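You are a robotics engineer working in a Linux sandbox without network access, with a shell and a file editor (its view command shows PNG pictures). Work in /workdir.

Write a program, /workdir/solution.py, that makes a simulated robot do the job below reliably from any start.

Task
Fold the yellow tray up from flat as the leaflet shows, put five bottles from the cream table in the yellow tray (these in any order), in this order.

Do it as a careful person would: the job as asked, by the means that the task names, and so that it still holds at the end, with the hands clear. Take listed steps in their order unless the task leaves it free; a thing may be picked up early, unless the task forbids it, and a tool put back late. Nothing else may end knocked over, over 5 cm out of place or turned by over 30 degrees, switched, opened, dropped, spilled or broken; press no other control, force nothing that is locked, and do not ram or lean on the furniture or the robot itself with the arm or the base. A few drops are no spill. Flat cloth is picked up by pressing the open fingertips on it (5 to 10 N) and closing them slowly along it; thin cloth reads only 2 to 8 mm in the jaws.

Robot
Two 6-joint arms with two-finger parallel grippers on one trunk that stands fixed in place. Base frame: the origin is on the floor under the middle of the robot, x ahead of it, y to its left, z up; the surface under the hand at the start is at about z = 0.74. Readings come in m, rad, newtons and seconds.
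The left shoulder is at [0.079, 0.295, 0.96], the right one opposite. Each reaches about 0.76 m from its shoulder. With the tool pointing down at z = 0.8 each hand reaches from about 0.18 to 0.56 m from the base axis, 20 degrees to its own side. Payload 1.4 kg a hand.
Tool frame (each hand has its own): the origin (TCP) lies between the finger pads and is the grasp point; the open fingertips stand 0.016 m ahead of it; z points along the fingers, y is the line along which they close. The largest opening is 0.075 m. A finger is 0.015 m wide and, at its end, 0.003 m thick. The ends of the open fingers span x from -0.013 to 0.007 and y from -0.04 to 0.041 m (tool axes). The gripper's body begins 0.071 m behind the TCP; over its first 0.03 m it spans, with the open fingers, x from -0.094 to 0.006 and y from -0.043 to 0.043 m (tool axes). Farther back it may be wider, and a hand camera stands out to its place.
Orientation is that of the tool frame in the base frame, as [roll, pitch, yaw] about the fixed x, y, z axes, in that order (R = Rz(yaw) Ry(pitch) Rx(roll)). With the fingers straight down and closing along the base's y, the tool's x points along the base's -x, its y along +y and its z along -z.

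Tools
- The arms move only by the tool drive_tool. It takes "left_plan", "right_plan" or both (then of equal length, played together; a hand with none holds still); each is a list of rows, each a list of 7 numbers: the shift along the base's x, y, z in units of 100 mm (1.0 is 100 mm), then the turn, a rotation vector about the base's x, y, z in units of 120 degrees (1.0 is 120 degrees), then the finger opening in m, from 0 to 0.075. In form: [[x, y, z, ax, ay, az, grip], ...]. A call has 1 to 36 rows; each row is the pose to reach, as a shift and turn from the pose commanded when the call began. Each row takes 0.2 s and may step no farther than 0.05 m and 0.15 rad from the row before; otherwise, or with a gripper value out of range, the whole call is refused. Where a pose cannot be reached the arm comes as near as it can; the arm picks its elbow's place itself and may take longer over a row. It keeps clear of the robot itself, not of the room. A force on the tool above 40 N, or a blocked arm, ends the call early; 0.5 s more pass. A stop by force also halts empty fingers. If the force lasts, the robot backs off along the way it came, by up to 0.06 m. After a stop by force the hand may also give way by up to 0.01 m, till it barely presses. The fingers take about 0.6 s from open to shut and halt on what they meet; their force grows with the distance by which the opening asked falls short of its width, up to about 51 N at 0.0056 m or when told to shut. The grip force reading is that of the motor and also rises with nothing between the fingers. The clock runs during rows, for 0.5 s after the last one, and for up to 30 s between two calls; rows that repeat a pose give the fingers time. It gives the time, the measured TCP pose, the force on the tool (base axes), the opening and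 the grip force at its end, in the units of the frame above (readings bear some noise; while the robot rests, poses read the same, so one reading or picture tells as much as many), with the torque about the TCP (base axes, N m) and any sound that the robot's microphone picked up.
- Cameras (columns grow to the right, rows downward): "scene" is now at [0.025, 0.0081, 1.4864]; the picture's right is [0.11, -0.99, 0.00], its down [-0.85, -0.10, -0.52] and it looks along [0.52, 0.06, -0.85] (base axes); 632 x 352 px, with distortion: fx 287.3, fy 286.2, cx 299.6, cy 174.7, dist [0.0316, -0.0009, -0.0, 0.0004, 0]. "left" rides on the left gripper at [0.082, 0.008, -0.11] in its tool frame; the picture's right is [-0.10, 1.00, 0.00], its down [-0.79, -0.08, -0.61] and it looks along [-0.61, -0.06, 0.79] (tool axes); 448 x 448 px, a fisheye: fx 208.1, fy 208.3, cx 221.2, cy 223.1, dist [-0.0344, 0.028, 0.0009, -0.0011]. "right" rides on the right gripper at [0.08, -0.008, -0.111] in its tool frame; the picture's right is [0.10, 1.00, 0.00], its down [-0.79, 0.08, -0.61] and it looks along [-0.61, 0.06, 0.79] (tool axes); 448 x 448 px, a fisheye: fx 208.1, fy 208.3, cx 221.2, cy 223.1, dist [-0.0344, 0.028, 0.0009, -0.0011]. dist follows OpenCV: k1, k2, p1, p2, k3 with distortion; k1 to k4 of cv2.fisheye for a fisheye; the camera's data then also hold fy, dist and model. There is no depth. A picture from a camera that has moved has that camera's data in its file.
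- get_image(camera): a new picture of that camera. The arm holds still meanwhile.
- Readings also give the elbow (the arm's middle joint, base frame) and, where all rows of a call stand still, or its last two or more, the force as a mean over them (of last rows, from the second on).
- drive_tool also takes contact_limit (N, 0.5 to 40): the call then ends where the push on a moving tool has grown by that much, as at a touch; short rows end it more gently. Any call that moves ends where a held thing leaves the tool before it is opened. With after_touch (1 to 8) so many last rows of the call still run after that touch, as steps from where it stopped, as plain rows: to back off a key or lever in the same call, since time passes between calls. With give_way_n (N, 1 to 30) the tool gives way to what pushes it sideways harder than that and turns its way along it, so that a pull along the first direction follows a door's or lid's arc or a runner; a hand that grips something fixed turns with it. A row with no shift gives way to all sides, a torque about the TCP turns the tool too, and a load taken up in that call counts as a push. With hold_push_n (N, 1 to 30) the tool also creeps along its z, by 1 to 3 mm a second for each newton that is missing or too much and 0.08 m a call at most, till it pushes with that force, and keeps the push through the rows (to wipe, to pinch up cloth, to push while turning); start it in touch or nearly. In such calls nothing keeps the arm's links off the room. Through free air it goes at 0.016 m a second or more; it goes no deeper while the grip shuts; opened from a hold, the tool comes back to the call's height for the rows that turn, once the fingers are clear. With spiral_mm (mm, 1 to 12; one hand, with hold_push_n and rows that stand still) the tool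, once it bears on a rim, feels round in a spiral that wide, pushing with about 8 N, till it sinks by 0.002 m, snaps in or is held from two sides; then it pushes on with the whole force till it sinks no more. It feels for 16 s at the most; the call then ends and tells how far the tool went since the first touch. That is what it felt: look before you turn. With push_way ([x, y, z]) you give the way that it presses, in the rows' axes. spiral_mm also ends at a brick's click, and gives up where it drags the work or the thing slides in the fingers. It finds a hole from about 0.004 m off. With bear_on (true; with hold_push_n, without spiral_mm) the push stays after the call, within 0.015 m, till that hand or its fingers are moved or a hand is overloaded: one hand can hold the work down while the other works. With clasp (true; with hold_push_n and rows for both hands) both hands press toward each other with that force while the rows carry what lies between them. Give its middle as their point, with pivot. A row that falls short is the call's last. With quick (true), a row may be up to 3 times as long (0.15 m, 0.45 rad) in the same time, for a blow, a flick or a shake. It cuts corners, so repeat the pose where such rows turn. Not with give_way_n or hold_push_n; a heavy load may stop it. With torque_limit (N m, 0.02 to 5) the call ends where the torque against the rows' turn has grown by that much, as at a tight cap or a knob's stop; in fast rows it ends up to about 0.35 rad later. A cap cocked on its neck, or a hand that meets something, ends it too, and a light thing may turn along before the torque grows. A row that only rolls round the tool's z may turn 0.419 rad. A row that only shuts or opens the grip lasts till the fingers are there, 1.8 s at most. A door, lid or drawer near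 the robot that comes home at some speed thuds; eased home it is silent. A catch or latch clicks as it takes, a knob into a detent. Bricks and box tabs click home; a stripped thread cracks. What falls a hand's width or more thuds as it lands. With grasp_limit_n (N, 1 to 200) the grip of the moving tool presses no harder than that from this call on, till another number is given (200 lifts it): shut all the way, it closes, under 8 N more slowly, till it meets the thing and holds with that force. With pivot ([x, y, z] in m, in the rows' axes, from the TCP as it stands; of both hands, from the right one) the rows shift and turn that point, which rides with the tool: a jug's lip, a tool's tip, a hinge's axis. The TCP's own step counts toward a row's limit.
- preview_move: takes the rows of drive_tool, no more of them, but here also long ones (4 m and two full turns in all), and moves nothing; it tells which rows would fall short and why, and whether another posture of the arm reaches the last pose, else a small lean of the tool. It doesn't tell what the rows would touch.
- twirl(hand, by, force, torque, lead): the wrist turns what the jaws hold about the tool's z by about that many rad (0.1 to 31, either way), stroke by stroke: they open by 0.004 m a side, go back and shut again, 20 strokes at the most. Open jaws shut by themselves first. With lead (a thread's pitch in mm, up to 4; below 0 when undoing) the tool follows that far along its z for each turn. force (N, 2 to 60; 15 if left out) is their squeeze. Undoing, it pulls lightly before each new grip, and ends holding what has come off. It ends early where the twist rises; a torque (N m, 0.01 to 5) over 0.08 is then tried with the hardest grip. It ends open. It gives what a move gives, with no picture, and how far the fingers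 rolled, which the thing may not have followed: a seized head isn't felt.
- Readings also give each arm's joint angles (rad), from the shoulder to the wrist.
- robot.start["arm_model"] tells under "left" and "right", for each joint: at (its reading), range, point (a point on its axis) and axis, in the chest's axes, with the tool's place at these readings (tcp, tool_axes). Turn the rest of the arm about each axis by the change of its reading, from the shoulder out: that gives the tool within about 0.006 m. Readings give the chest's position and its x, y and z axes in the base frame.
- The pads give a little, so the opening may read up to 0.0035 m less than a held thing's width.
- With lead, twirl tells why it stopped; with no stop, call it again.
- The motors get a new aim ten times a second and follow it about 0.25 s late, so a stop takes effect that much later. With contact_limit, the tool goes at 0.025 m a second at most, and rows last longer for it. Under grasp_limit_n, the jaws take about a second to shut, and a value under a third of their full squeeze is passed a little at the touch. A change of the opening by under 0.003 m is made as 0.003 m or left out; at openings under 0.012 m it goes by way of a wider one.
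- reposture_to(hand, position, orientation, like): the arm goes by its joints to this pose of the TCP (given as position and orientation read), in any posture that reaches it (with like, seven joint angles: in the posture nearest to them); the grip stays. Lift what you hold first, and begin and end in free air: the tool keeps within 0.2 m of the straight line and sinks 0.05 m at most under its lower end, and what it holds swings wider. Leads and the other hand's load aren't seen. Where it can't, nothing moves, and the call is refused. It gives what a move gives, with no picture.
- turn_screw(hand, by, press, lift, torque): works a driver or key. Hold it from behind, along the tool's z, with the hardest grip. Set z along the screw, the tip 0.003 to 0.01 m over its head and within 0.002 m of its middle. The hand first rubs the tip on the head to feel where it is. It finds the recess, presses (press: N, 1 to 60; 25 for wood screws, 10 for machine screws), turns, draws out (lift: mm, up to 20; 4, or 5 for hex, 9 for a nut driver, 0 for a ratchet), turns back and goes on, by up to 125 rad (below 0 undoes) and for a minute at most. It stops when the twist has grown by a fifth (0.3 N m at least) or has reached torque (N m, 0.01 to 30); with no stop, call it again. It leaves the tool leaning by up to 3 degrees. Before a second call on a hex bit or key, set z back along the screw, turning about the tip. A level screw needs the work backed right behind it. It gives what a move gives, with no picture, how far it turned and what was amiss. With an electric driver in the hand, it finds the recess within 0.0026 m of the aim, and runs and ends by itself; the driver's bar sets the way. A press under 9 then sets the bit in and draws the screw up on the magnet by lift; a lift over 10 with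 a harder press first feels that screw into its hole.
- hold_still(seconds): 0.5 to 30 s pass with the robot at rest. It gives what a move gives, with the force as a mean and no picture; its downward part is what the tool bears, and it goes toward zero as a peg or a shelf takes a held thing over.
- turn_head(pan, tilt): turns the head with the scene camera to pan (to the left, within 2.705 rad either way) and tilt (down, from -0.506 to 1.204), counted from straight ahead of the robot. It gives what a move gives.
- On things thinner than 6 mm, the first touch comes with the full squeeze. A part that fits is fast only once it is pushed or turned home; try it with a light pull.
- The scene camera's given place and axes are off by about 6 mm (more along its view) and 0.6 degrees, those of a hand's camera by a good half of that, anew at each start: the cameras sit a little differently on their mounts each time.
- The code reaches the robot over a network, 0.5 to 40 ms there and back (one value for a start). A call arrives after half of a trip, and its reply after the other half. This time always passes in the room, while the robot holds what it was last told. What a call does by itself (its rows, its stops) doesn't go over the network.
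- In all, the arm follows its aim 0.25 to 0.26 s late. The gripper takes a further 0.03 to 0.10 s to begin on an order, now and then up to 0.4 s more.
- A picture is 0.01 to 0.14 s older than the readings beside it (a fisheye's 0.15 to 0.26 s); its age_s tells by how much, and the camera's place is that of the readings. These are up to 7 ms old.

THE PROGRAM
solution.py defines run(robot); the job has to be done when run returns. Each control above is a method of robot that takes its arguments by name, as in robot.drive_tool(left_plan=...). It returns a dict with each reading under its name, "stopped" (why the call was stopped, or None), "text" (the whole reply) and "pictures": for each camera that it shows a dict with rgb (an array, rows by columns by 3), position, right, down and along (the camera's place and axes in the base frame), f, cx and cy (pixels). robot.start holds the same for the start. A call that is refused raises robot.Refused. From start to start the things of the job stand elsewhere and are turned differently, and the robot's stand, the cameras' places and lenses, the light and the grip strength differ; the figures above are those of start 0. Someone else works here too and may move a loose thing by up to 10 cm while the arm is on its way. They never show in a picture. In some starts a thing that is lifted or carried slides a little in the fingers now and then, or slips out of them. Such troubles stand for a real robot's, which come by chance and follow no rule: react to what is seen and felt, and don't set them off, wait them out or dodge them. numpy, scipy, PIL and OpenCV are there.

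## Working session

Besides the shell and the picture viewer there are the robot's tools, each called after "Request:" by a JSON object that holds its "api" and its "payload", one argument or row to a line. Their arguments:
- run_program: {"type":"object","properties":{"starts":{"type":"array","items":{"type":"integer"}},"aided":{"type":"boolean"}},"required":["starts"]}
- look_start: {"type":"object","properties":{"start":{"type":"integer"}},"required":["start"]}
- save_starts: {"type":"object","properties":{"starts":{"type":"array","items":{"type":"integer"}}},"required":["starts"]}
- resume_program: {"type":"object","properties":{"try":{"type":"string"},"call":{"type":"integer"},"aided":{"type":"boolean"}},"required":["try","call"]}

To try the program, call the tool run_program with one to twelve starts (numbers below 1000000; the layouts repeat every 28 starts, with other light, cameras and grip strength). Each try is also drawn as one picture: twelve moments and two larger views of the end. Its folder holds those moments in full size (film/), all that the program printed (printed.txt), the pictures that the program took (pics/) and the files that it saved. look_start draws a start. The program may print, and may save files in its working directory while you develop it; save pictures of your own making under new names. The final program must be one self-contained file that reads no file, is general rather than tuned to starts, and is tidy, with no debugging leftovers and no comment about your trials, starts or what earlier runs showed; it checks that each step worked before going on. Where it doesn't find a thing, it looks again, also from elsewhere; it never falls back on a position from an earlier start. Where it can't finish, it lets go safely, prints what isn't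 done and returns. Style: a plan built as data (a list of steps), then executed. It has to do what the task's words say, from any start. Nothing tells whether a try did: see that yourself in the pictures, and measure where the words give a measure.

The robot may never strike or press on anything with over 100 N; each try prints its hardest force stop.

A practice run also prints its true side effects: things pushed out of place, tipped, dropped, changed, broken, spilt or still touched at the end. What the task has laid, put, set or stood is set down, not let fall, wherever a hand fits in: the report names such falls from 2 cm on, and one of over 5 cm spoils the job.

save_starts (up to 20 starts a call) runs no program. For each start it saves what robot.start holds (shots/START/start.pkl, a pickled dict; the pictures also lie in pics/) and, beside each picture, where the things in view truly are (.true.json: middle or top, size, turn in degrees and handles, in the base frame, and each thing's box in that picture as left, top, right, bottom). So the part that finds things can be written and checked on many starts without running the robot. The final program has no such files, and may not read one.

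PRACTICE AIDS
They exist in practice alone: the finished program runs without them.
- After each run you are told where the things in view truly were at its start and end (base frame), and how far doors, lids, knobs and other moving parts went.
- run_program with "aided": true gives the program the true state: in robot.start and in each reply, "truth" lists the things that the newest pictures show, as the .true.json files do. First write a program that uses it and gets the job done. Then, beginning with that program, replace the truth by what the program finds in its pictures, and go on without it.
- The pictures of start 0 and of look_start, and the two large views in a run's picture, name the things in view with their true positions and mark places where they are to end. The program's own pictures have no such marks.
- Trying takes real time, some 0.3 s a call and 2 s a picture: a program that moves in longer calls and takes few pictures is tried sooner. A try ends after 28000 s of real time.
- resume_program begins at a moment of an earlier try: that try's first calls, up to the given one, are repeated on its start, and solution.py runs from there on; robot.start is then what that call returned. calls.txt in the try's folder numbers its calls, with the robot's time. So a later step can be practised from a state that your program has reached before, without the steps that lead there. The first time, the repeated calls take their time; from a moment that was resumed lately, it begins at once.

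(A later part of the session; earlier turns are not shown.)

```bash
cd /workdir; cat src/h_moves.py
```

```text
# ---------------------------------------------------------------- the hands' moves, in the tray frame
# Each script takes the creases' present angles and some settings, and gives its waypoints by phase.

def posed(tilt, lean, roll=0):
    """Tool axes: fingers down, tilted away from the robot, then leaning to the left."""
    return about(X, lean) @ aimed(0, tilt, roll)


def fingertip(R, toward, grip, corner=False):
    """The end of the pad of the finger that lies toward a direction, or that end's lower corner."""
    x = (.0073 if R[2, 0] < 0 else -.006) if corner else 0
    return A([x, math.copysign(grip / 2, R[:, 1] @ toward), TIP[2]])


def hinged(way, s, angle, **changes):
    """A waypoint given on a flat long wall, carried along as that wall is folded."""
    Q, hinge = about(-s * Y, angle), A([s * HALF_WIDTH, 0, CARD / 2])
    return way.but(p=hinge + Q @ (way.p - hinge), R=Q @ way.R, shape={**way.shape, ('wall', s): angle}, **changes)


def let_off(way, grip, back=.06, **changes):
    """Stop pressing, open, and draw back along the fingers."""
    way = way.but(force=NO_FORCE, rows=2)
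    return [way, way.but(grip=grip, rows=3), way.but(-way.R[:, 2] * back, grip=grip, **changes)]


def springback(angle):
    """Where a crease comes to rest after it was bent to an angle."""
    return .59 * (angle - 10)


def pin(shape, v, u, tilt, lean):
    """Hold the blank down with the closed fingertips."""
    R = posed(tilt, lean)
    spot = Way([v, u, CARD], R, 0, tool=fingertip(R, -UP, .0028, corner=True))
    return dict(near=[spot.but(UP * .05)], press=[spot.but(UP * .012), spot.but(rows=3), spot.but(force=-15 * UP, rows=3)])


def flick(shape, s, e, tilt, push=3):
    """Press a fingertip against the end of a flat ear and take it up by friction, so that it stays off the table."""
    out, R, ear = e * Y, posed(tilt, -8 * e), ('ear', s, e)
    root = A([s * .087, e * EAR_ROOT, 0])
    edge = Way(root + out * EAR, R, OPEN, -out * push, fingertip(R, out, OPEN, corner=True))
    arc = [edge.but(p=root + swing(out, angle) * EAR, force=-swing(out, angle) * push, shape={ear: angle})
           for angle in (.4, .8, 1.2, 1.6, 2.2, 3, 5, 9, 15, 22, 30, 38, 46)]
    beside, top = edge.but(out * .006, force=NO_FORCE), arc[-1].but(force=NO_FORCE, shape={ear: 20})
    return dict(near=[beside.but(UP * .05)], land=[beside],
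                lift=[edge.but(force=edge.force - UP, rows=4), edge.but(rows=3), *arc,
                      top.but((UP + out) * .005, rows=2), top.but(UP * .01 + out * .035)])


def stroke(shape, s, e, tilt, top):
    """Scoop up a raised ear, pinch it, and swing its wall up by it."""
    ear, out, steep, grip = ('ear', s, e), e * Y, 68, .05
    wall, first, root = shape['wall', s], min(shape[ear], steep), A([s * .092, e * EAR_ROOT, CARD / 2])
    height = hinged(Way(root + swing(out, first) * EAR, DOWN, 0), s, wall).p[2]
    begin = A([first, np.clip(height - .01, .004, .012), min(tilt, 10 + .33 * tilt)])

    def scoop(f):
        angle, depth, tilted = begin * (1 - f) + A([steep, .03, tilt]) * f
        R = posed(tilted - s * wall, e * (steep - 90))
        return Way(root + swing(out, angle) * EAR - swing(out, steep) * depth + swing(out, steep - 90) * CARD / 2,
                   R, grip, tool=fingertip(R, out, grip), shape={ear: angle})

    under, held = scoop(0), Way(root + swing(out, steep) * (EAR - .03), scoop(1).R, 0, shape={ear: steep})
    rest = hinged(held, s, max(springback(top), wall))
    return dict(near=[hinged(under.but(out * .014 + UP * .02), s, wall)],
                scoop=[hinged(way, s, wall) for way in [under.but(out * .008), *map(scoop, np.linspace(0, 1, 5))]],
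                pinch=[hinged(held, s, wall, rows=5), hinged(held, s, wall, rows=3)],
                swing=[hinged(held, s, angle, force=-3 * UP) for angle in np.linspace(wall, top, 6)[1:]],
                leave=[hinged(held, s, (top + springback(top)) / 2), rest,
                       *let_off(rest, .04, shape={**rest.shape, ear: springback(steep)})])


def clamp(shape, s, u, lean, roll, height=0., down=8):
    """Set one fingertip at the foot of a creased wall and close the other on it, which stands it upright."""
    R = posed(0, lean, roll)

    def inner(v, z, grip, force=0, **changes):
        return Way([s * v, u, CARD + z], R, grip, -UP * force, fingertip(R, -s * X, grip, corner=True), **changes)

    upright = {('wall', s): 90}
    return dict(near=[inner(.048, .075, OPEN)],
                straddle=[inner(.048, height + .008, OPEN), inner(.064, height + .003, .068, rows=2), inner(.064, height, .068, down, rows=3)],
                pinch=[inner(.066, height, 0, down, rows=14, shape=upright), inner(.066, height, 0, down, rows=3, shape=upright)])


def overfold(shape, s, e, lean, top, depth=.014):
    """Clamp a wall and its raised ear together and bend them far inward, so that the wall then stands by itself."""
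    phases = clamp(shape, s, e * .112, lean, 90 * e, .01, 3)
    flat = {('ear', s, e): 0}
    held = Way([s * (HALF_WIDTH + depth), e * .112, CARD / 2], about(s * Y, 90) @ posed(0, lean, 90 * e), 0, -4 * UP, shape=flat)
    return dict(phases, swing=[hinged(held, s, angle) for angle in np.linspace(90, top, 6)],
                leave=[*(hinged(held, s, angle) for angle in np.linspace(top, 86, 4)[1:]), *let_off(hinged(held, s, 86), .03)])


def fold_ear(shape, s, e, lean, roll):
    """Sweep an ear round with the back of one finger, then pinch it against its wall."""
    R, inward, ear, z, radius = posed(0, -e * lean, roll), -s * X, ('ear', s, e), .03, .044
    root = A([s * (HALF_WIDTH + .035 / math.tan(math.radians(shape['wall', s]))), e * EAR_ROOT, z])
    outline = A([(x, np.sign(R[:, 1] @ inward) * y, -back) for back in (0, .017)
                 for x in (.0073, -.006 - .93 * back) for y in (0, .0014 + .25 * back)]) @ R.T

    def behind(angle, gap=0, after=None):
        grip, ahead = np.interp(angle, [0, 60], [.03, OPEN]), swing(e * Y, angle + 90, inward)
        return Way(root + swing(e * Y, angle, inward) * radius - ahead * ((outline @ ahead).max() + CARD / 2 + gap),
                   R, grip, tool=fingertip(R, inward, grip), shape={ear: angle if after is None else after})

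    first = min(shape[ear], 100)
    start = behind(first, .012)
    pinch = Way([s * (HALF_WIDTH - .0025), e * (EAR_ROOT - radius + .004), z], R, .012, rows=5, shape={ear: 170})
    return dict(near=[start.but(UP * .055)],
                sweep=[start, *map(behind, np.linspace(first, 140, 12))], pinch=[pinch, pinch.but(rows=3)],
                leave=[behind(120).but(rows=4), behind(98).but(UP * .01), behind(98, after=91).but(UP * .06)])


def raise_flap(shape, e, tilt):
    """Slip a finger under an end flap while the other hand lifts the tray, and bend the flap up."""
    out, R, steep, outer = e * Y, posed(tilt, -30 * e), 60, ('outer', e)
    root = A([-.03, e * HALF_LENGTH, CARD / 2])

    def under(angle, depth, inward=0., lift=0.):
        return Way(root + swing(out, angle) * FLAP + swing(out, angle - 90) * CARD / 2 - swing(out, max(steep, angle)) * depth,
                   R, OPEN, swing(out, angle + 90) * lift - out * inward, fingertip(R, out, OPEN, corner=True), 2, {outer: angle})

    low = under(11.5, .014)
    return dict(near=[low.but(out * .025 + UP * .05, shape={})], wait=[low.but(out * .025, shape={})],
                slip=[low.but(rows=3), under(11.5, .014, 2.5).but(rows=4), under(15, .014, 2.5, 1), under(22, .014, 2.5, 1)],
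                bend=[under(25, .015, 2, 2), under(35, .018, 1, 2), under(45, .02, .5, 2),
                      *(under(angle, .022, 0, 2) for angle in (55, 65, 75, 85, 90))],
                leave=[under(75, .022, 0, 1.3), under(60, .022, 0, .6), under(45, .022),
                       under(42, .01).but(out * .015), under(50, -.02).but(out * .02, shape={outer: 42})])


def on_flap(e, angle):
    """Where a fingertip lies on a flap that is wrapped this far over the ears, and the end's shape by then."""
    top = min(.8 * angle, 98)
    return A([0, e * EAR_ROOT, .051]) + swing(UP, angle, -e * Y) * .035 + swing(e * Y, angle) * .0052, (90, top, angle - top)


def roll_end(shape, e, tilt):
    """Push a raised flap upright with the back of one finger and wrap it over the ears, the other finger outside."""
    out, (first, top, inner) = e * Y, (shape[name, e] for name in ('outer', 'top', 'inner'))

    def finger(p, lean, grip, bends):
        R = posed(tilt, -e * lean)
        return Way(p, R, grip, tool=fingertip(R, -out, grip), rows=2, shape=end_shape(e, *bends))

    def upright(angle):
        lean, heading = np.interp(angle, [45, 90], [30, 15]), angle + top + inner
        edge = A([0, e * HALF_LENGTH, CARD / 2]) + swing(out, angle) * OUTER + swing(out, angle + top) * TOP + swing(out, heading) * INNER
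        return finger(edge + swing(out, heading - 90) * CARD - swing(out, max(104 - lean, heading)) * .016,
                      lean, np.interp(angle, [45, 90], [.01, .055]), (angle, top, inner))

    def over(angle):
        p, bends = on_flap(e, angle)
        grip = min(.06, .1145 + np.interp(angle, [120, 135, 152], [.018, .012, 0]) - p @ out)
        return finger(p, np.interp(angle, [0, 90], [15, 0]), grip, bends)

    start = upright(first)
    return dict(near=[start.but(out * .02 + UP * .03)], behind=[start.but(out * .012)],
                push=[*map(upright, np.linspace(first, 90, 5)), *map(over, np.linspace(top + inner + 10, 152, 14))])


def roll_again(shape, e, tilt):
    """Stand a sprung end's outer wall up with one fingertip and press its inner wall down with the other."""
    out, (first, top, inner) = e * Y, (shape[name, e] for name in ('outer', 'top', 'inner'))

    def tips(outside, inside, bends):
        gap = outside - inside
        R = posed(tilt, e * math.degrees(math.atan2(gap[2], gap @ out)))
        return Way(outside, R, length(gap), tool=fingertip(R, out, length(gap)), rows=2, shape=end_shape(e, *bends))

    def upright(angle):
        p = A([0, e * (HALF_LENGTH + CARD / 2), 0]) + swing(out, angle) * OUTER - swing(out, max(angle, 65)) * .014
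        p[2] = max(p[2], .006)
        return tips(p, p + swing(-out, 25) * .07, (angle, top, inner))

    def over(angle):
        p, bends = on_flap(e, angle)
        return tips(A([0, e * .1145, min(.034, p[2])]), p, bends)

    behind = upright(first).but(out * .012)
    return dict(near=[behind.but(swing(out, 65) * .06)], behind=[behind],
                push=[*map(upright, np.linspace(first, 90, 6)), *map(over, np.linspace(85, 152, 9))])


def latch(shape, e, tilt, width=.009):
    """Squeeze a rolled end together low down, then ease the grip and drag its inner wall down, tabs into slots."""
    low = Way([0, e * .1095, .013], posed(tilt, 0), 0, rows=3, shape=end_shape(e, 90, 78, 101))
    wide, eased, dragging = low.but(-e * Y * .011, grip=.034), width + .0045, low.but(force=e * Y * 7 - UP * 13)
    return dict(near=[wide.but(UP * .064, grip=.06)], straddle=[wide, wide.but(rows=1)], squeeze=[low.but(rows=1), low.but(rows=5)],
                drag=[dragging, dragging.but(grip=eased, rows=1), dragging.but(grip=eased), low.but(grip=eased)],
                leave=let_off(low.but(grip=eased), .03))


def press_ridge(shape, e, tilt, roll):
    """Press a latched end's ridge level with the closed fingertips set across it."""
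    ridge = Way([0, e * .107, .052], posed(tilt, 0, roll), 0, rows=3)
    pressing = ridge.but(force=-22 * UP)
    return dict(near=[ridge.but(UP * .03)], above=[ridge.but(UP * .005)],
                press=[ridge, pressing.but(rows=5), pressing, ridge], leave=[ridge.but(UP * .04)])


def take(shape, bottle, hold):
    """Set the open jaws round a bottle; hold gives their azimuth, tilt and opening."""
    spot = bottle.foot + (UP * .046 if bottle.standing else bottle.axis * .04 + UP * .003)
    grasp = Way(spot, aimed(*hold[:2]), hold[2], tool=A([-.004, 0, 0]))
    return dict(near=[grasp.but(p=[*spot[:2], .115])], down=[grasp.but(UP * .03), grasp])


def carry(shape, bottle, hold, goal, heading):
    """Take a bottle, lift it, and stand it at the goal (its foot's place, and the lift needed to get there)."""
    phases, foot, rise, shut = take(shape, bottle, hold), A(goal[:3]), goal[3], .03
    grasp = phases['down'][-1]
    height = (grasp.p - bottle.foot) @ bottle.axis
    righted = np.eye(3) if bottle.standing else about(np.cross(bottle.axis, UP), 90)
    down = grasp.but(p=foot + UP * height, R=about(UP, heading - hold[0]) @ righted @ grasp.R, grip=shut)
    up, over = grasp.but(p=[*grasp.p[:2], height + rise], grip=shut), down.but(UP * rise)
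    between = [up.but(p=up.p + (over.p - up.p) * f, R=turn(rotvec(over.R @ up.R.T) * f) @ up.R) for f in (.25, .5, .75)]

    def release(way):
        return [way.but(rows=2), way.but(grip=.052, rows=3), way.but(UP * .035, grip=.052), way.but(UP * .08, grip=.052)]

    return dict(phases, shut=[grasp.but(grip=shut, rows=7)], carry=[up, *between, over],
                lower=[down.but(UP * .012), down.but(rows=3), down.but(force=-2 * UP, rows=2)],
                leave=release(down), back=[up, grasp.but(UP * .012, grip=shut), *release(grasp.but(grip=shut))])


# ---------------------------------------------------------------- choosing among ways to do a move

ENOUGH = .008           # more room than this is no gain


def worth(margin):
    """Room that is lacking counts for more than room to spare."""
    return margin + 3 * np.minimum(margin + .001, 0)


def about_at(ideal, values, price):
    """Values for a setting, each with a cost in metres of room that it would be worth giving up to avoid it."""
    return {value: abs(value - ideal) * price for value in values}


class Choice:
    """A script for one hand with all combinations of its settings; those given as dicts list values and their costs."""

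    def __init__(self, side, script, shape, avoid=(), **settings):
        self.side, self.script = side, script
        tables = [values.items() if isinstance(values, dict) else [(values, 0)] for values in settings.values()]
        combinations = list(itertools.product(*tables))
        self.settings = [dict(zip(settings, (value for value, _ in row))) for row in combinations]
        self.costs = A([sum(cost for _, cost in row) for row in combinations])
        ways = [sum(script(shape, **setting).values(), []) for setting in self.settings]
        self.p, self.R, self.grip = (A([[getattr(way, name) for way in row] for row in ways]) for name in ('tcp', 'R', 'grip'))
        hand, groups = hand_spheres(self.p, self.R, self.grip), {}
        gaps = (hand[..., 2] - BULK[:HAND])[..., BACK[:HAND] > .02].min(-1)
        for i, k in np.ndindex(gaps.shape):
            groups.setdefault(tuple(ways[i][k].shape.items()), []).append((i, k))
        first = 0 if avoid else FINGERS
        counted = (np.arange(first, HAND) >= FINGERS)[:, None] | A([name in avoid for name in NAMES])
        for bends, members in groups.items():
            members = tuple(zip(*members))
            distances = Tray(np.zeros(3), 0, {**shape, **dict(bends)}).distances(hand[members][:, first:])
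            gaps[members] = np.minimum(gaps[members], (distances - BULK[first:HAND, None])[:, counted].min(-1))
        self.own = gaps.min(1)


class Work:
    """A chosen way to do a move: its margin to everything fixed, its cost, and the spheres that the arm sweeps."""

    def __init__(self, choice, index, margin, spheres):
        self.side, self.script, self.setting, self.cost = choice.side, choice.script, choice.settings[index], choice.costs[index]
        self.margin, self.merit, self.spheres = margin, worth(margin) - self.cost, spheres

    def phases(self, tray, **changes):
        return self.script(tray.angles, **{**self.setting, **changes})


HAND_AT = {1: 'left', -1: 'right'}
UPRIGHT = {('wall', -1): 89, ('wall', 1): 81}


def ways_to_pin(shape, s, e):
    return Choice(HAND_AT[-e], pin, shape, [name for name in HINGES if name[0] in ('wall', 'ear')],
                  v=about_at(s * .04, s * A([0, .02, .04]), .02), u=about_at(-e * .05, -e * A([0, .05, .095, .14]), .005),
                  tilt=about_at(10, (0, 10, 25, 40), 4e-5), lean=about_at(e * 10, e * A([0, 10, 25]), 2e-5))


def ways_to_flick(shape, s, e):
    return Choice(HAND_AT[e], flick, shape, s=s, e=e, tilt=about_at(8, (-12, -5, 0, 8, 15, 22, 30), 1e-4))


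def ways_to_stroke(shape, s, e):
    wall = shape['wall', s]
    tops = {top: 1e-4 * (90 - top) + 8e-4 * max(min(35 + 1.7 * wall, 80) - top, 0) for top in range(25, 91, 5) if springback(top) > wall + 4}
    return Choice(HAND_AT[e], stroke, shape, s=s, e=e, top=tops,
                  tilt=about_at(10, range(-30, 16, 5) if s > 0 else range(-15, 61, 5), 1e-5))


def ways_to_crease(shape, s, e):
    """The moves that it is likely to take to crease a wall."""
    return [ways_to_flick(shape, s, e),
            *(ways_to_stroke({**shape, ('wall', s): wall, ('ear', s, e): ear}, s, e) for wall, ear in ((0, 16), (24, 36)))]


def ways_to_clamp(shape, e):
    """The hand at end e holds the near wall."""
    return Choice(HAND_AT[e], clamp, shape, [('ear', -1, e)], s=-1, u=about_at(e * .068, e * A([.068, .052]), .05),
                  lean={0: .007, -e * 10: .004, -e * 20: 0, -e * 30: .001, -e * 40: .002}, roll={-90 * e: 0, 90 * e: .002})


def ways_to_overfold(shape, e):
    """The near ear gives way if the hand brushes it."""
    return Choice(HAND_AT[e], overfold, {**shape, ('ear', -1, e): 0}, s=1, e=e,
                  lean=about_at(0, range(-30, 21, 10), 1e-4), top=about_at(146, (140, 143, 146), 7e-4))


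def ways_to_fold_ear(shape, s, e):
    return Choice(HAND_AT[e], fold_ear, shape, s=s, e=e, lean=about_at(15, (5, 15, 25), 1e-4), roll={90 * s * e: 0, -90 * s * e: .001})


def ways_at_flap(script, shape, e):
    return Choice(HAND_AT[e], script, shape, e=e, tilt=about_at(10, (0, 10, 20, 30), 1e-4))


def ways_to_press(shape, e):
    return Choice(HAND_AT[e], press_ridge, shape, e=e, tilt=about_at(0, (0, 10, 20, 30), 5e-5),
                  roll={90: 0, -90: 0, 60: .002, -60: .002, 30: .006, -30: .006})


def ways_to_take(side, shape, bottle, shoulder):
    """A choice for each tilt of the hand. A lying bottle is taken aslant, so that the hand is aslant the other way when it stands."""
    bearing, axis = (math.degrees(math.atan2(v[1], v[0])) for v in (bottle.foot - shoulder, bottle.axis))
    if bottle.standing:
        tilts = {tilt: about_at(bearing, bearing + np.arange(-90, 91, 12), 1e-5) for tilt in (0, 15, 30, 42, 50, 57)}
    else:
        tilts = {tilt: {axis if tilt < 0 else axis - math.copysign(180, axis): 0} for tilt in (-42, -35, 38, 46)}
    return [Choice(side, take, shape, HINGES, bottle=bottle, hold={
        (azimuth, tilt, grip): cost + price + 4e-5 * abs(tilt - 10) * bottle.standing
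        for azimuth, cost in azimuths.items() for grip, price in ((.068, 0), (.054, .004))}) for tilt, azimuths in tilts.items()]


def work_ahead(shape, stage):
    """The moves of a stage ('wall', or an end), each with the shape that the tray will have by then."""
    if stage == 'wall':
        shape = {**shape, ('wall', -1): 89}
        return [ways_to_overfold({**shape, ('wall', 1): 42}, 1), *ways_to_crease(shape, 1, 1)]
    shape = {**shape, **UPRIGHT}
    eared = {**shape, ('ear', 1, stage): 90, ('ear', -1, stage): 90}
    choices = [ways_to_fold_ear(shape, s, stage) for s in (1, -1) if shape['ear', s, stage] <= TURNED_IN]
    if shape['outer', stage] + shape['top', stage] <= LIFTED:
        choices.append(ways_at_flap(raise_flap, eared, stage))
    else:
        choices.append(ways_to_press({**eared, **end_shape(stage, 90, 90, 90)}, stage))
    return choices + [ways_at_flap(roll_end, {**eared, **end_shape(stage, 42, 0, 0)}, stage)]
```

```bash
cd /workdir; cat src/i_job.py src/k_plan.py
```

```text
# ---------------------------------------------------------------- looking and getting about

TABLE = .74
HOME = {side: Way([.29, y, 1.01], aimed(0, 25), OPEN) for side, y in zip(SIDES, (.26, -.26))}
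ALOFT = {side: Way([.30, y, 1.16], aimed(0, 40), OPEN) for side, y in zip(SIDES, (.29, -.29))}


class Hands:
    """What is known of the tray and the room, and moves made with that knowledge."""

    def __init__(self, robot):
        self.rig = Rig(robot)
        self.arms = self.rig.arms
        self.rng = np.random.default_rng(1)
        self.tray, self.room, self.surveyed = Tray([.45, .1, TABLE], 0), None, False
        self.unsure = set()         # creases that were bent since they were last seen
        self.locked = set()         # creases that a latched end holds
        self.loaded = []            # the bottles in the tray, in its frame

    def bottles(self):
        return self.room.bottles + [Bottle(self.tray.at(bottle.foot)) for bottle in self.loaded]

    def free(self, side, spheres):
        """The least gap between an arm, in each of some postures, and everything else."""
        gaps = [self.room.gaps(spheres), spheres[..., 2] - TABLE - BULK - (0 if self.surveyed else HEIGHT),
                self.tray.distances(spheres).min(-1) - BULK]
        gaps += [bottle.distance(spheres) - BULK for bottle in self.bottles()]
        return np.minimum(np.min(gaps, (0, -1)), apart(spheres, self.arms[OTHER[side]].spheres()) - .02)

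    def travel(self, side, way):
        """Take a hand through free air to a waypoint in the base frame, round whatever is in the way."""
        arm = self.arms[side]
        chain = arm.chain
        end, room = chain.ik(way.tcp - arm.error, way.R)
        if room < -.05:
            raise Trouble(f'the {side} hand cannot reach that far')

        def raised(q, shift):
            p, R = chain.fk(q)[:2]
            return np.clip(chain.ik(p + shift, R)[0], chain.range[:, 0] + .06, chain.range[:, 1] - .06)

        def route(vias):
            knots = A([arm.goal, *vias, end])
            along = np.r_[0, np.cumsum(np.linalg.norm(np.diff(knots, axis=0) * [1.3, 1.3, 1.3, 1, 1, .7], axis=1) + 1e-6)]
            count = math.ceil(along[-1] / .1) + 2
            share = np.arange(1, count + 1) / count
            eased = (share - .1 * np.sin(2 * np.pi * share)) * along[-1]
            path = np.stack([np.interp(eased, along, joint) for joint in knots.T], 1)
            grips = arm.grip + (way.grip - arm.grip) * np.clip(2 * share - .5, 0, 1)
            gaps = self.free(side, chain.spheres(np.r_[[arm.goal], path], np.r_[arm.grip, grips]))
            wanted = np.minimum(.02, np.minimum(gaps[0] + .03 * eased, gaps[-1] + .03 * (along[-1] - eased)))
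            return (gaps[1:] - wanted).min() - .001 * along[-1], path, grips

        middle, home = (arm.goal + end) / 2, chain.ik(HOME[side].tcp, HOME[side].R)[0]
        plans = [[]] + [[raised(arm.goal, UP * a), raised(middle, UP * b), raised(end, UP * c)] for a, b, c in (
            (0, .05, 0), (.04, .08, .04), (.08, .12, .08), (.13, .16, .13))] + [[raised(arm.goal, UP * .06), home, raised(end, UP * .06)]]
        plans += [[raised(q, self.rng.normal(0, .04, 3) + UP * .07) for q in (arm.goal, middle, end)] for _ in range(40)]
        routes = []
        for vias in plans:
            routes.append(route(vias))
            if routes[-1][0] > -.005:
                break
        _, path, grips = max(routes, key=lambda r: r[0])
        if max(r[0] for r in routes) < -.02:
            raise Trouble(f'no free way for the {side} hand')
        self.rig.drive(side, path, grips, np.zeros((len(path), 6)), np.zeros((len(path), 3)))

    def rest(self, side, ahead=()):
        """Take an idle hand home, or aloft if the other arm is in the way, now or in some postures ahead."""
        arm, others = self.arms[side], A([self.arms[OTHER[side]].spheres(), *ahead])
        way = max(HOME[side], ALOFT[side], key=lambda way: min(apart(arm.spheres_at(way), others).min(), .05))
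        if np.linalg.norm(arm.aim().p - way.p) > .025 or arm.grip < OPEN:
            self.travel(side, way)

    def go_home(self):
        for side in SIDES * 2:
            self.rest(side)

    def go(self, side, ways, step=.012, **options):
        """Follow waypoints given in the tray frame."""
        bends = {hinge: angle for way in ways for hinge, angle in way.shape.items() if hinge not in self.locked}
        self.unsure.update(bends)
        self.rig.move(side, [way.but(-self.arms[side].error) for way in self.tray.place(ways)], step, **options)
        self.tray.angles.update(bends)

    def push(self, side, ways, limit):
        """Follow waypoints one by one against a load, each time adding the force that was felt at the last."""
        load = NO_FORCE
        for way in ways:
            self.go(side, [way.but(force=load)], .006)
            load = self.arms[side].felt(way.tool) @ self.tray.T
            if np.linalg.norm(load) > limit:
                raise Trouble(f'the {side} hand met too much resistance')

    def where(self, side, tool=TIP):
        return self.tray.local(self.arms[side].point(tool) + self.arms[side].error)

    def picture(self, name):
        """A picture for seeing the tray in, with the bottles masked."""
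        camera = self.rig.picture(name)
        for bottle in self.bottles():
            camera.hide(bottle.foot + np.outer([.015, .035, .058], bottle.axis), np.full(3, .023))
        return camera

    def fit(self, cameras, hinges=()):
        """Fit the tray and some of its creases to the pictures, and tell whether they agree."""
        tray, hinges = self.tray.folded({}), [hinge for hinge in HINGES if hinge in hinges]
        if hinges:
            track(tray, cameras, hinges)
            tray = tray.folded(self.tray.angles)
        for hinge in reversed(hinges):
            if hinge[0] == 'outer':
                guess(tray, cameras, hinge)
        for hinge in hinges:
            if hinge[0] in ('wall', 'ear'):
                guess(tray, cameras, hinge)
        loose = [hinge for hinge in hinges if hinge[0] == 'wall' or (hinge[0] in ('ear', 'outer') and tray.angles[hinge] <= TURNED_IN)]
        expected, agreed = track(tray, cameras, loose).sum(0)
        if agreed < max(20, expected / 2):
            return False
        self.tray = tray
        self.unsure -= set(hinges)
        return True

    def look(self, side, hinges=(), tool=TIP):
        """Learn from a hand's camera where the hand truly is beside the tray, and with the scene camera how some creases stand."""
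        arm, camera = self.arms[side], self.picture(side)
        if not self.fit([camera, self.picture('scene')] if hinges else [camera], hinges):
            raise Trouble(f'the {side} camera does not show the tray as expected')
        place, axes = arm.mounted()
        arm.error = camera.p + camera.R @ axes.T @ (tool - place) - arm.point(tool)

    def land(self, side, way):
        """Bring a fingertip down onto the table by sight."""
        arm, height = self.arms[side], 1
        self.go(side, [way.but(UP * .008)], .02)
        for _ in range(6):
            self.look(side, tool=way.tool)
            miss, last, height = way.p - self.where(side, way.tool), height, arm.point(way.tool)[2]
            if miss[2] > -.0003 or (miss[2] > -.002 and last - height < .0007):
                return
            astray = np.hypot(*miss[:2]) > .003 and miss[2] < -.004
            miss[2] = miss[2] + .004 if astray else max(miss[2] - .001, -.005)
            self.rig.move(side, [arm.aim(way.tool).but(self.tray.T @ miss, rows=2)], .004)

    def viewpoints(self, side, count):
        """Unlike postures from which a hand's camera sees much of the blank."""
        arm, rng, n = self.arms[side], self.rng, 1500
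        tips = self.tray.centre + rng.uniform([-.25, -.25, .095], [.04, .25, .13], (n, 3))
        bearing = np.degrees(np.arctan2(*(tips - arm.chain.points[0]).T[1::-1]))
        R = A([aimed(b + rng.uniform(-50, 50), rng.uniform(0, 35), rng.uniform(-90, 90)) for b in bearing])
        q, room = arm.chain.ik(tips - R @ TIP, R)
        q, R, tips = (column[room > .15] for column in (q, R, tips))
        place, axes = arm.mounted()
        corners = np.concatenate(self.tray.outlines())
        rays = unit((corners - (tips + R @ (place - TIP))[:, None]) @ R @ axes)
        seen = ((rays[..., 2] > .62) & (rays[..., 1] < .05)).sum(1) * (self.free(side, arm.chain.spheres(q, OPEN)) > .012)
        q, chosen = q[seen >= min(.6 * seen.max(), np.sort(seen)[-30:][0]) + 1e-9], [arm.goal]
        for _ in range(count):
            chosen.append(q[np.argmax(np.linalg.norm((q[:, None] - chosen) * [2, 2, 2, 1, 1, .6], axis=2).min(1))])
        p, R = arm.chain.fk(sorted(chosen[1:], key=lambda q: q[5]))[:2]
        return [Way(tcp + axes @ TIP, axes, OPEN) for tcp, axes in zip(p, R)]

    def calibrate(self):
        blank, views = self.tray, {}
        for side, arm in self.arms.items():
            self.rig.picture(side)
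            for way in self.viewpoints(side, 6):
                with contextlib.suppress(Trouble):
                    self.travel(side, way)
                camera, seen = self.rig.picture(side), self.tray.folded({})
                (expected, agreed), = track(seen, [camera], radii=(30, 22, 16, 12, 8, 6, 4, 3, 3, 3))
                if agreed > max(40, .7 * expected):
                    views.setdefault(arm, []).append((camera, seen))
                    self.tray = calibrate(views, blank)
            if len(views.get(arm, ())) < 4:
                raise Trouble(f'the {side} camera did not make out the blank')
            self.travel(side, HOME[side])
        for arm in views:
            arm.doubt = A([.003] * 3 + [.012] * 3)

    def margins(self, choice, tray, others=(), shortlist=200, firm=(), loose=None):
        """The least room to the arm's limits, the room, the other arm's spheres and the bottles, for the settings that could be best."""
        chain = self.arms[choice.side].chain
        q, room = chain.ik(tray.at(choice.p), tray.T @ choice.R)
        bound, margins = np.minimum(np.minimum(room.min(1) / 10, choice.own), ENOUGH), np.full(len(room), -1.)
        hopes = worth(bound) - choice.costs
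        order = np.argsort(-hopes)[:shortlist]
        for listed in np.array_split(order, math.ceil(len(order) / 20)):
            if (worth(margins) - choice.costs).max() >= hopes[listed[0]]:
                break
            spheres = chain.spheres(q[listed], choice.grip[listed])
            gaps = [self.room.gaps(spheres).min(-1), self.room.bottle_gaps(spheres, BULK, firm, loose)]
            margins[listed] = np.minimum(bound[listed], np.min(gaps + [apart(spheres, other) - .005 for other in others], (0, 2)))
        return margins

    def best(self, choice, tray, margins):
        index, chain = np.argmax(worth(margins) - choice.costs), self.arms[choice.side].chain
        q = chain.ik(tray.at(choice.p[index]), tray.T @ choice.R[index])[0]
        return Work(choice, index, margins[index], chain.spheres(q, choice.grip[index]))

    def choose(self, choice, others=(), **options):
        return self.best(choice, self.tray, self.margins(choice, self.tray, others, **options))

    def leeway(self, tray, firm):
        """How far the tray keeps from the room and the bottles, and where its floor is pressed on from the table's edge."""
        floor, rim = tray.at([(v, e * u, 0) for v, u in ((-HALF_WIDTH, .075), (-.04, HALF_LENGTH)) for e in (1, -1)]), tray.rim()
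        return min(self.room.gaps(rim, .004).min(), floor[:, 0].min() - self.room.near - .005, self.room.bottle_gaps(rim, .01, firm) - .002)

    def placing(self, tray, hold, choices, firm=()):
        """Where a hand with this hold should slide the tray for the work ahead: stations on the way, hold and works."""
        room, start, merit, best = self.room, self.leeway(tray, firm), -1, ([tray], None, [])
        places = [Tray([x, y, TABLE], yaw, tray.angles) for x in np.arange(max(room.near + .08, .34), .58, .02)
                  for y in np.arange(room.right + .2, min(room.left - .2, .3), .035) for yaw in range(-42, 43, 12)]
        efforts = [.01 * np.linalg.norm(place.centre - tray.centre) + 2e-5 * abs(place.yaw - tray.yaw) + .001 for place in places]
        holding = self.margins(hold, tray, firm=firm)
        least = sum((choice.costs + np.maximum(ENOUGH - choice.own, 0)).min() for choice in choices)
        for cost, place in sorted([(0, tray), *zip(efforts, places)], key=lambda pair: pair[0]):
            if holding.max() - least - cost <= merit + .0015:
                break
            margin, works = min(holding.max(), self.leeway(place, firm) + .002), []
            for choice in choices:
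                if worth(margin) - cost <= merit:
                    break
                works.append(self.best(choice, place, self.margins(choice, place, shortlist=6, firm=firm)))
                margin, cost = min(margin, works[-1].margin), cost + works[-1].cost
            if worth(margin) - cost > merit:
                stations = [Tray(tray.centre + (place.centre - tray.centre) * f, tray.yaw + (place.yaw - tray.yaw) * f, tray.angles)
                            for f in np.linspace(0, 1, 6)]
                margins = np.min([holding, *(self.margins(hold, station, firm=firm) for station in stations[1::2])], 0)
                grip = self.best(hold, tray, np.minimum(margins, margin))
                if grip.merit - cost > merit and min(self.leeway(station, firm) for station in stations) >= min(start, 0) - .002:
                    merit, best = grip.merit - cost, (stations, grip, works)
        return best


# ---------------------------------------------------------------- the plan

WALLS, ENDS = {1: 'far', -1: 'near'}, {1: 'left', -1: 'right'}
PLAN = [
    ('survey the table', Job.survey, ()),
    ('crease the near wall', Job.crease_near_wall, ()),
    ('crease the far wall', Job.crease_far_wall, ()),
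    ('stand the far wall up', Job.stand_far_wall, ()),
    *((f'turn in the {WALLS[s]} {ENDS[e]} ear', Job.turn_ear_in, (s, e)) for e in (1, -1) for s in (1, -1)),
    *((f'lift the {ENDS[e]} flap', Job.lift_flap, (e,)) for e in (-1, 1)),
    ('roll the left end in and latch it', Job.close_end, (1,)),
    ('press the left end level', Job.level_end, (1,)),
    ('roll the right end in and latch it', Job.close_end, (-1,)),
    ('press the right end level', Job.level_end, (-1,)),
    *((f'put bottle {count} in the tray', Job.load, (count,)) for count in range(1, BOTTLES + 1)),
    ('take the hands clear and check the result', Job.check, ()),
]
TRIES = 4           # of each step


def run(robot):
    """Go through the plan. After a mishap, take stock and go through it again; steps that are done are passed over."""
    job, mishaps = Job(robot), [0] * len(PLAN)
    while max(mishaps) < TRIES:
        index = 0
        try:
            if job.surveyed:
                job.recover()
            for index, (_, step, arguments) in enumerate(PLAN):
                step(job, *arguments)
            return
        except (Trouble, robot.Refused) as trouble:
            print(f'{PLAN[index][0]}: {trouble}')
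            mishaps[index] += 1
    with contextlib.suppress(Trouble, robot.Refused):
        job.let_go()
    print('Not done:', '; '.join(name for name, *_ in PLAN[index:]))
```

```bash
cd /workdir; cat src/d_rig.py; cat dev/z3.py; cat ctx.sh res.sh mk3.sh
```

```text
# ---------------------------------------------------------------- moving the soft arms

OPEN = .075
TIP = A([0, 0, .016])
STIFFNESS = A([80., 80, 80, 10, 10, 10])                # N m / rad
FRICTION = A([.005, .015, .008, .012, .010, .007])      # rad by which a joint trails its command
STRAIN = .14                                            # rad; a joint that is held off by much more counts as blocked
NO_FORCE = np.zeros(3)


class Way:
    """A waypoint: where a point of the tool is to be, the force that it exerts there, and the creases' angles by then."""

    def __init__(self, p, R, grip, force=NO_FORCE, tool=TIP, rows=1, shape=None):
        self.p, self.R, self.grip, self.force = A(p, float), R, grip, A(force, float)
        self.tool, self.rows, self.shape = tool, rows, shape or {}

    @property
    def tcp(self):
        return self.p - self.R @ self.tool

    def but(self, shift=0, **changes):
        return Way(**{**vars(self), 'p': self.p + shift, **changes})


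def trace(start, ways, step=.03, turn_step=.1):
    """TCP places, axes, openings, forces and tool points along straight lines through the waypoints."""
    rows = []
    tcp, R, grip, force = start.tcp, start.R, start.grip, start.force
    for way in ways:
        first, spin = tcp + R @ way.tool, rotvec(way.R @ R.T)
        count = max(way.rows, math.ceil(max(np.linalg.norm(way.p - first) / step, np.linalg.norm(spin) / turn_step) - .05))
        for f in np.arange(1, count + 1) / count:
            axes = turn(spin * f) @ R
            rows.append((first + (way.p - first) * f - axes @ way.tool, axes, grip + (way.grip - grip) * f,
                         force + (way.force - force) * f, way.tool))
        tcp, R, grip, force, _ = rows[-1]
    return [A(column) for column in zip(*rows)]


class Arm:
    """One arm: its readings, its goal, and what the hand camera has taught about its errors."""

    def __init__(self, side, start):
        self.side, self.sign = side, 1 if side == 'left' else -1
        self.chain = Chain(start['arm_model'][side], A(start['chest position']), A(start['chest axes']))
        self.read = self.goal = self.order = self.chain.at
        self.grip = self.width = start[side + '_grip_width']
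        self.force, self.heading = NO_FORCE, np.zeros(6)
        self.offset, self.play, self.friction = np.zeros(6), np.full(6, .005), FRICTION
        self.mount, self.mount_shift, self.mount_turn = None, np.zeros(3), np.zeros(3)
        self.error, self.doubt = np.zeros(3), A([.02] * 3 + [.07] * 3)
        self.in_step = True

    def joints(self):
        return self.read + self.offset - self.play * self.heading

    def pose(self):
        return self.chain.fk(self.joints())[:2]

    def mounted(self, shift=None, twist=None):
        """The hand camera's true place and axes in the tool frame."""
        shift, twist = (self.mount_shift, self.mount_turn) if shift is None else (shift, twist)
        return TIP + turn(twist) @ (self.mount[0] + shift - TIP), turn(twist) @ self.mount[1]

    def point(self, tool=TIP):
        p, R = self.pose()
        return p + R @ tool

    def aim(self, tool=TIP):
        """The waypoint last driven to."""
        p, R = self.chain.fk(self.goal)[:2]
        return Way(p + R @ tool, R, self.grip, self.force, tool)

    def levers(self, q, tool):
        p, R, points, axes = self.chain.fk(q)
        return np.cross(axes, (p + (R @ tool[..., None])[..., 0])[..., None, :] - points)

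    def felt(self, tool=TIP):
        """The force that the tool exerts, from how far the joints stand off their commands."""
        weight = 1 / (STIFFNESS * FRICTION)
        torque = STIFFNESS * (self.order - self.read - self.friction * self.heading)
        return np.linalg.lstsq(self.levers(self.joints(), tool) * weight[:, None], torque * weight, rcond=None)[0]

    def spheres(self):
        return self.chain.spheres(self.joints(), self.grip)

    def spheres_at(self, way):
        return self.chain.spheres(self.chain.ik(way.tcp, way.R)[0], way.grip)


class Rig:
    """The robot's controls, with the joints' give, friction and offsets made up for."""

    def __init__(self, robot):
        self.robot = robot
        self.arms = {side: Arm(side, robot.start) for side in SIDES}
        self.reply, self.clicked, self.scene = robot.start, False, None

    def note(self, reply):
        if 'left_position' in reply:
            self.reply = reply
            for side, arm in self.arms.items():
                arm.read, arm.width = A(reply[side + '_joint angles'])[JOINTS], reply[side + '_grip_width']
        self.clicked |= 'click' in reply['text']
        return reply

    def move(self, side, ways, step=.03, turn_step=.1, **options):
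        arm = self.arms[side]
        p, R, grips, forces, tools = trace(arm.aim(), ways, step, turn_step)
        q, room = arm.chain.ik(p, R)
        if room.min() < -.05:
            raise Trouble(f'the {side} hand cannot reach that far')
        self.drive(side, q, grips, (arm.levers(q, tools) @ forces[..., None])[..., 0], forces, **options)

    def drive(self, side, path, grips, torques, forces, carrying=False, pressing=False, **options):
        """Follow a path of joint angles. A press that is stopped by force has been hard enough, and is wound up."""
        arm, other = self.arms[side], self.arms[OTHER[side]]
        steps, lapses = list(zip(path, grips, torques, forces)), 0
        while steps:
            if not arm.in_step:
                self.get_in_step(side)
            rows, goal, heading, order = [], arm.goal, arm.heading, arm.order
            for index, (q, grip, torque, force) in enumerate(steps):
                heading = np.clip(heading + (q - goal) / .003, -1, 1)
                give = torque / STIFFNESS
                target = q - arm.offset + heading * (arm.friction + arm.play) + give / max(abs(give).max() / STRAIN, 1)
                target = np.clip(target, arm.chain.range[:, 0] + .005, arm.chain.range[:, 1] - .005)
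                (p0, p1), (R0, R1) = arm.chain.fk([order, target])[:2]
                count = math.ceil(max(np.linalg.norm(p1 - p0) / .045, np.linalg.norm(rotvec(R1 @ R0.T)) / .14, .1))
                if len(rows) + count > 36:
                    break
                rows += [(order + (target - order) * k / count, q, heading, grip, force, index) for k in range(1, count + 1)]
                goal, order = q, target
            p, R = arm.chain.fk([arm.order] + [row[0] for row in rows])[:2]
            plan = np.c_[(p[1:] - p[0]) * 10, rotvec(R[1:] @ R[0].T) / math.radians(120),
                         np.clip([row[3] for row in rows], 0, OPEN)]
            reply = self.note(self.robot.drive_tool(**{side + '_plan': plan.tolist()}, **options))
            stop = reply['stopped'] or ('out of reach' if 'out of reach' in reply['text'] else None)
            where = re.search(r'row (\d+)', stop or '')
            arm.order, arm.goal, arm.heading, arm.grip, arm.force, index = rows[min(int(where[1]), len(rows)) - 1 if where else -1]
            steps = steps[index + (not stop):]
            if reply['stopped']:
                other.order, other.in_step = other.read, False
            if stop:
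                arm.order, arm.goal, arm.force, arm.in_step = arm.read, arm.joints(), NO_FORCE, False
                lapses += 1
                if pressing and 'force' in stop and lapses == 1:
                    steps = steps[-1:]
                elif 'left the tool' not in stop or carrying or lapses > 3:
                    raise Trouble(f'the {side} arm was stopped: {stop}')
                if other.force.any():
                    self.move(other.side, [other.aim().but(rows=3)], carrying=True)

    def get_in_step(self, side):
        """After a stop of either arm the commanded pose is unknown; command it anew."""
        arm = self.arms[side]
        p, R = arm.chain.fk(arm.order)[:2]
        with contextlib.suppress(self.robot.Refused):
            self.note(self.robot.reposture_to(hand=side, position=p.tolist(), like=np.insert(arm.order, 2, 0).tolist(),
                                              orientation=Rotation.from_matrix(R).as_euler('xyz').tolist()))
            arm.in_step = True

    def wait(self, seconds):
        self.note(self.robot.hold_still(seconds=seconds))

    def picture(self, name):
        camera = Camera(self.note(self.robot.get_image(camera=name))['pictures'][name])
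        if name in SIDES:
            arm = self.arms[name]
            R = Rotation.from_euler('xyz', self.reply[name + '_orientation']).as_matrix()
            arm.mount = R.T @ (camera.p - self.reply[name + '_position']), R.T @ camera.R
            camera.read, camera.heading, camera.doubt = arm.read, arm.heading, arm.doubt
            (p, R), (place, axes) = arm.pose(), arm.mounted()
            camera.p, camera.R = p + R @ place, R @ axes
        elif self.scene:
            camera.p, camera.R, camera.doubt = *self.scene, A([.002] * 3 + [.003] * 3)
        for side, arm in self.arms.items():
            if side != name:
                camera.hide(arm.spheres(), RADII * 1.2)
        return camera

def run(robot):
    j=Job(robot); DEV['loud']=True; DEV['keep']=True; steps(j)
#!/bin/bash
# ctx.sh RUNPREFIX FROMCALL TOCALL
f=$(ls -d /workdir/runs/$1* | head -1)/out.txt; awk -v a=$2 -v b=$3 '{ if (match($0,/^ *(go|fit|>|note:) [0-9]+/)) { split($0,w," "); c=w[2]+0 } if (c>=a && c<=b) print }' $f | cut -c1-${4:-170}
#!/bin/bash
# res.sh RUN CK [LAST] : build a resume program
cd /workdir; cat > dev/zr.py <<F
def run(robot):
    j=load(robot,'$1','$2'); DEV['loud']=${LOUD:-True}; DEV["tries"]=${TRIES:-2}; steps(j,$2+1,${3:-99})
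F
./mk3.sh dev/zr.py; grep "CHECKPOINT $2 " runs/$1/out.txt
#!/bin/bash
cd /workdir; cat src/*.py dev/h.py dev/spy.py "$@" dev/tail.py > solution.py; cat src/*.py dev/h.py > tmp/L.py; python3 -m py_compile solution.py
```

```bash
cd /workdir; ./ctx.sh 094_start62 95 190 200 | head -150
```

```text
   go 95 lag [-1.  -0.3 -2.8] f [-0.1  0.2  1.4] w 0.0732 
  fit 96 OK [[99, 96]] moved [0.5 0.2] 0.2  | 
  fit 98 OK [[99, 96]] moved [ 0.3 -0.6] 0.2  | 
  landed [-0.8  1.4 -0.4]
   go 99 lag [-1.7 -0.5 -0.8] f [0.1 0.1 0.7] w 0.0732 e++=17
  fit 101 OK [[114, 111], [103, 90]] moved [1.6 0.5] -0.5 w+=1 e++=17 | 1 17
 > 101 left stroke {'top': 55, 'tilt': -20} m8
  fit 103 OK [[138, 136]] moved [-1.1 -0.3] 0.4  | 
   go 104 lag [-1.3  0.8  0. ] f [ 0.4 -0.   0.5] w 0.002 e++=68
   go 105 lag [-2.5  2.9 -3.3] f [ 0.4 -0.6 -3. ] w 0.002 
   go 107 lag [-1.2 -0.4 -1. ] f [0.1 0.2 0.5] w 0.0399 e++=36
  fit 109 OK [[142, 137], [102, 86]] moved [-1.9 -0.7] 0.4 w+=24 e++=35 | 0 36
 > 109 left stroke {'top': 85, 'tilt': -25} m8
  fit 111 OK [[129, 125]] moved [-0.2  0.3] 0.2  | 
   go 112 lag [-2.7  1.3 -0.5] f [ 1.4 -0.1  2. ] w 0.0021 w+=26 e++=68
   go 113 lag [-3.1  3.7 -3.7] f [-0.9 -0.1 -0.8] w 0.0021 w-=90
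   go 115 lag [-2.5 -0.5 -0.1] f [0.5 0.3 1.8] w 0.0401 w-=88 e++=37
  fit 117 OK [[138, 130], [81, 76]] moved [-1.2  0.2] 0.4 w+=42 e++=37 | 26 37
CHECKPOINT 2 call 117
## 3 stand the far wall up t=310.1
 > 117 left overfold {'lean': -10, 'top': 140} m7
  fit 119 OK [[92, 92]] moved [ 0.2 -0.1] -0.2  | w+=44
   go 120 lag [-0.2  4.1 -6.2] f [-0.3 -0.  -0.5] w 0.0677 e++=34
   go 121 lag [ 4.1  1.8 -0. ] f [-0.5 -0.4 -2.9] w 0.0026 w+=90 e++=1
!! TROUBLE 3 call 121 the left hand cannot reach that far | w+=90 e++=37 w-=90 e--=38 | w+=90 w-=87 e++=1 e--=36
  fit 128 OK [[167, 161], [170, 168], [137, 124]] moved [10.8  4.3] 0.6 w+=44 e++=14 | 14 48
  bottles [[0.47, -0.18], [0.34, 0.39], [0.59, 0.37], [0.36, -0.21], [0.55, -0.17]]
## 3 stand the far wall up t=339.0
  place (0.39 0.14 19) -> (0.39 0.14 19) margin 8
 > 128 right clamp {'u': -0.068, 'lean': 20, 'roll': 90} m8
  fit 130 OK [[132, 122]] moved [-2.8 -0.4] 0.2  | w+=48 w-=52 e++=14
   go 131 lag [3.3 0.7 1.6] f [-0.3 -0.  -7.9] w 0.0677 
   go 132 lag [-5.7 -0.6  1.1] f [ 0.3 -0.2 -6.5] w 0.0026 w-=90
 > 133 left overfold {'lean': -10, 'top': 140} m2
  fit 135 OK [[94, 94]] moved [-4.9 -0.8] -0.6  | 
   go 136 lag [-0.9  1.2 -5.7] f [-0.3  0.5 -1.3] w 0.0683 
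   go 137 lag [ 3.8  1.  -0.5] f [-0.4 -0.5 -4. ] w 0.0029 w+=90 e++=2
   go 138 lag [-1.8 -2.6  2.8] f [ 1.6  0.3 -2.4] w 0.0041 w+=138 e++=-2
   go 140 lag [-1.7 -0.1  2. ] f [ 0.8 -2.1 -6.5] w 0.0297 w+=82 e++=10
  fit 142 OK [[91, 87], [88, 86]] moved [-0.3  1.5] 0.8 w+=80 e++=10 | 82 10
 > 142 left overfold {'lean': -10, 'top': 140} m0
  fit 144 OK [[91, 89]] moved [-1.  -0.6] -0.0  | 
   go 145 lag [-0.2  3.6 -1.7] f [ 0.2 -2.4 -7.7] w 0.068 
   go 146 lag [ 1.5  6.3 -5.9] f [ 0.2 -2.3 -6.2] w 0.0022 w+=89 e++=0
!! TROUBLE 3 call 146 the left hand cannot reach that far | w+=90 e++=10 w-=90 e--=38 | w+=89 w-=90 e+-=-1 e--=36
  fit 153 OK [[163, 157], [168, 166], [115, 111]] moved [13.2  1.7] 2.6 w+=79 e++=11 | 11 82
  bottles [[0.48, -0.17], [0.59, 0.37], [0.36, -0.21], [0.34, 0.39], [0.55, -0.17]]
## 3 stand the far wall up t=423.1
  place (0.40 0.14 22) -> (0.39 0.14 18) margin 8
 > 153 right clamp {'u': -0.068, 'lean': 20, 'roll': 90} m8
  fit 155 OK [[129, 123]] moved [-2.8  0.2] 0.2  | w+=82 w-=52 e++=11
   go 156 lag [6.4 1.7 4. ] f [ 0.   0.2 -9.6] w 0.0679 
   go 157 lag [-5.4  0.3  2.5] f [ 0.5 -0.2 -7.7] w 0.0022 w-=90
  fit 161 OK [[85, 81], [138, 120]] moved [9.8 5.6] -0.1  | w-=87
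  fit 164 OK [[77, 75], [141, 121]] moved [5.2 2.5] -0.2  | 
 > 164 left overfold {'lean': -10, 'top': 143} m2
  fit 166 OK [[83, 78]] moved [-2.8  0.1] 0.0  | 
   go 167 lag [-1.9  0.1 -3.3] f [ 0.3 -1.1 -6.3] w 0.068 
   go 168 lag [ 1.2  1.7 -4.3] f [ 0.3 -1.4 -6.4] w 0.0022 w+=89 e++=0
!! TROUBLE 3 call 168 the left hand cannot reach that far | w+=90 e++=11 w-=90 e--=38 | w+=89 w-=86 e+-=-1 e--=36
  fit 175 OK [[170, 162], [167, 163], [127, 123]] moved [13.6  4.4] -0.4 w+=79 e++=11 | 11 82
  bottles [[0.48, -0.17], [0.59, 0.37], [0.36, -0.21], [0.34, 0.39], [0.55, -0.17]]
## 3 stand the far wall up t=476.0
  place (0.40 0.15 17) -> (0.40 0.15 17) margin 7
 > 175 right clamp {'u': -0.068, 'lean': 20, 'roll': 90} m7
  fit 177 OK [[127, 121]] moved [-3.2  0.5] 0.3  | w+=82 w-=52 e++=11
   go 178 lag [2.5 2.  1.4] f [ 0.1  0.1 -9.1] w 0.0681 
   go 179 lag [-6.4 -0.7  0.4] f [ 0.5 -0.1 -7.5] w 0.0036 w-=88
 > 180 left overfold {'lean': -10, 'top': 143} m0
  fit 182 OK [[70, 67]] moved [-5.6 -2.3] -1.3  | 
   go 183 lag [-1.2  0.8 -3.3] f [ 0.3 -1.2 -6.3] w 0.0683 
   go 184 lag [ 1.1  2.6 -5.5] f [ 0.2 -1.5 -6.2] w 0.0022 w+=89 e++=0
!! TROUBLE 3 call 184 the left hand cannot reach that far | w+=90 e++=11 w-=90 e--=38 | w+=89 w-=88 e+-=-1 e--=36
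GAVE UP
cpu 74 s
```

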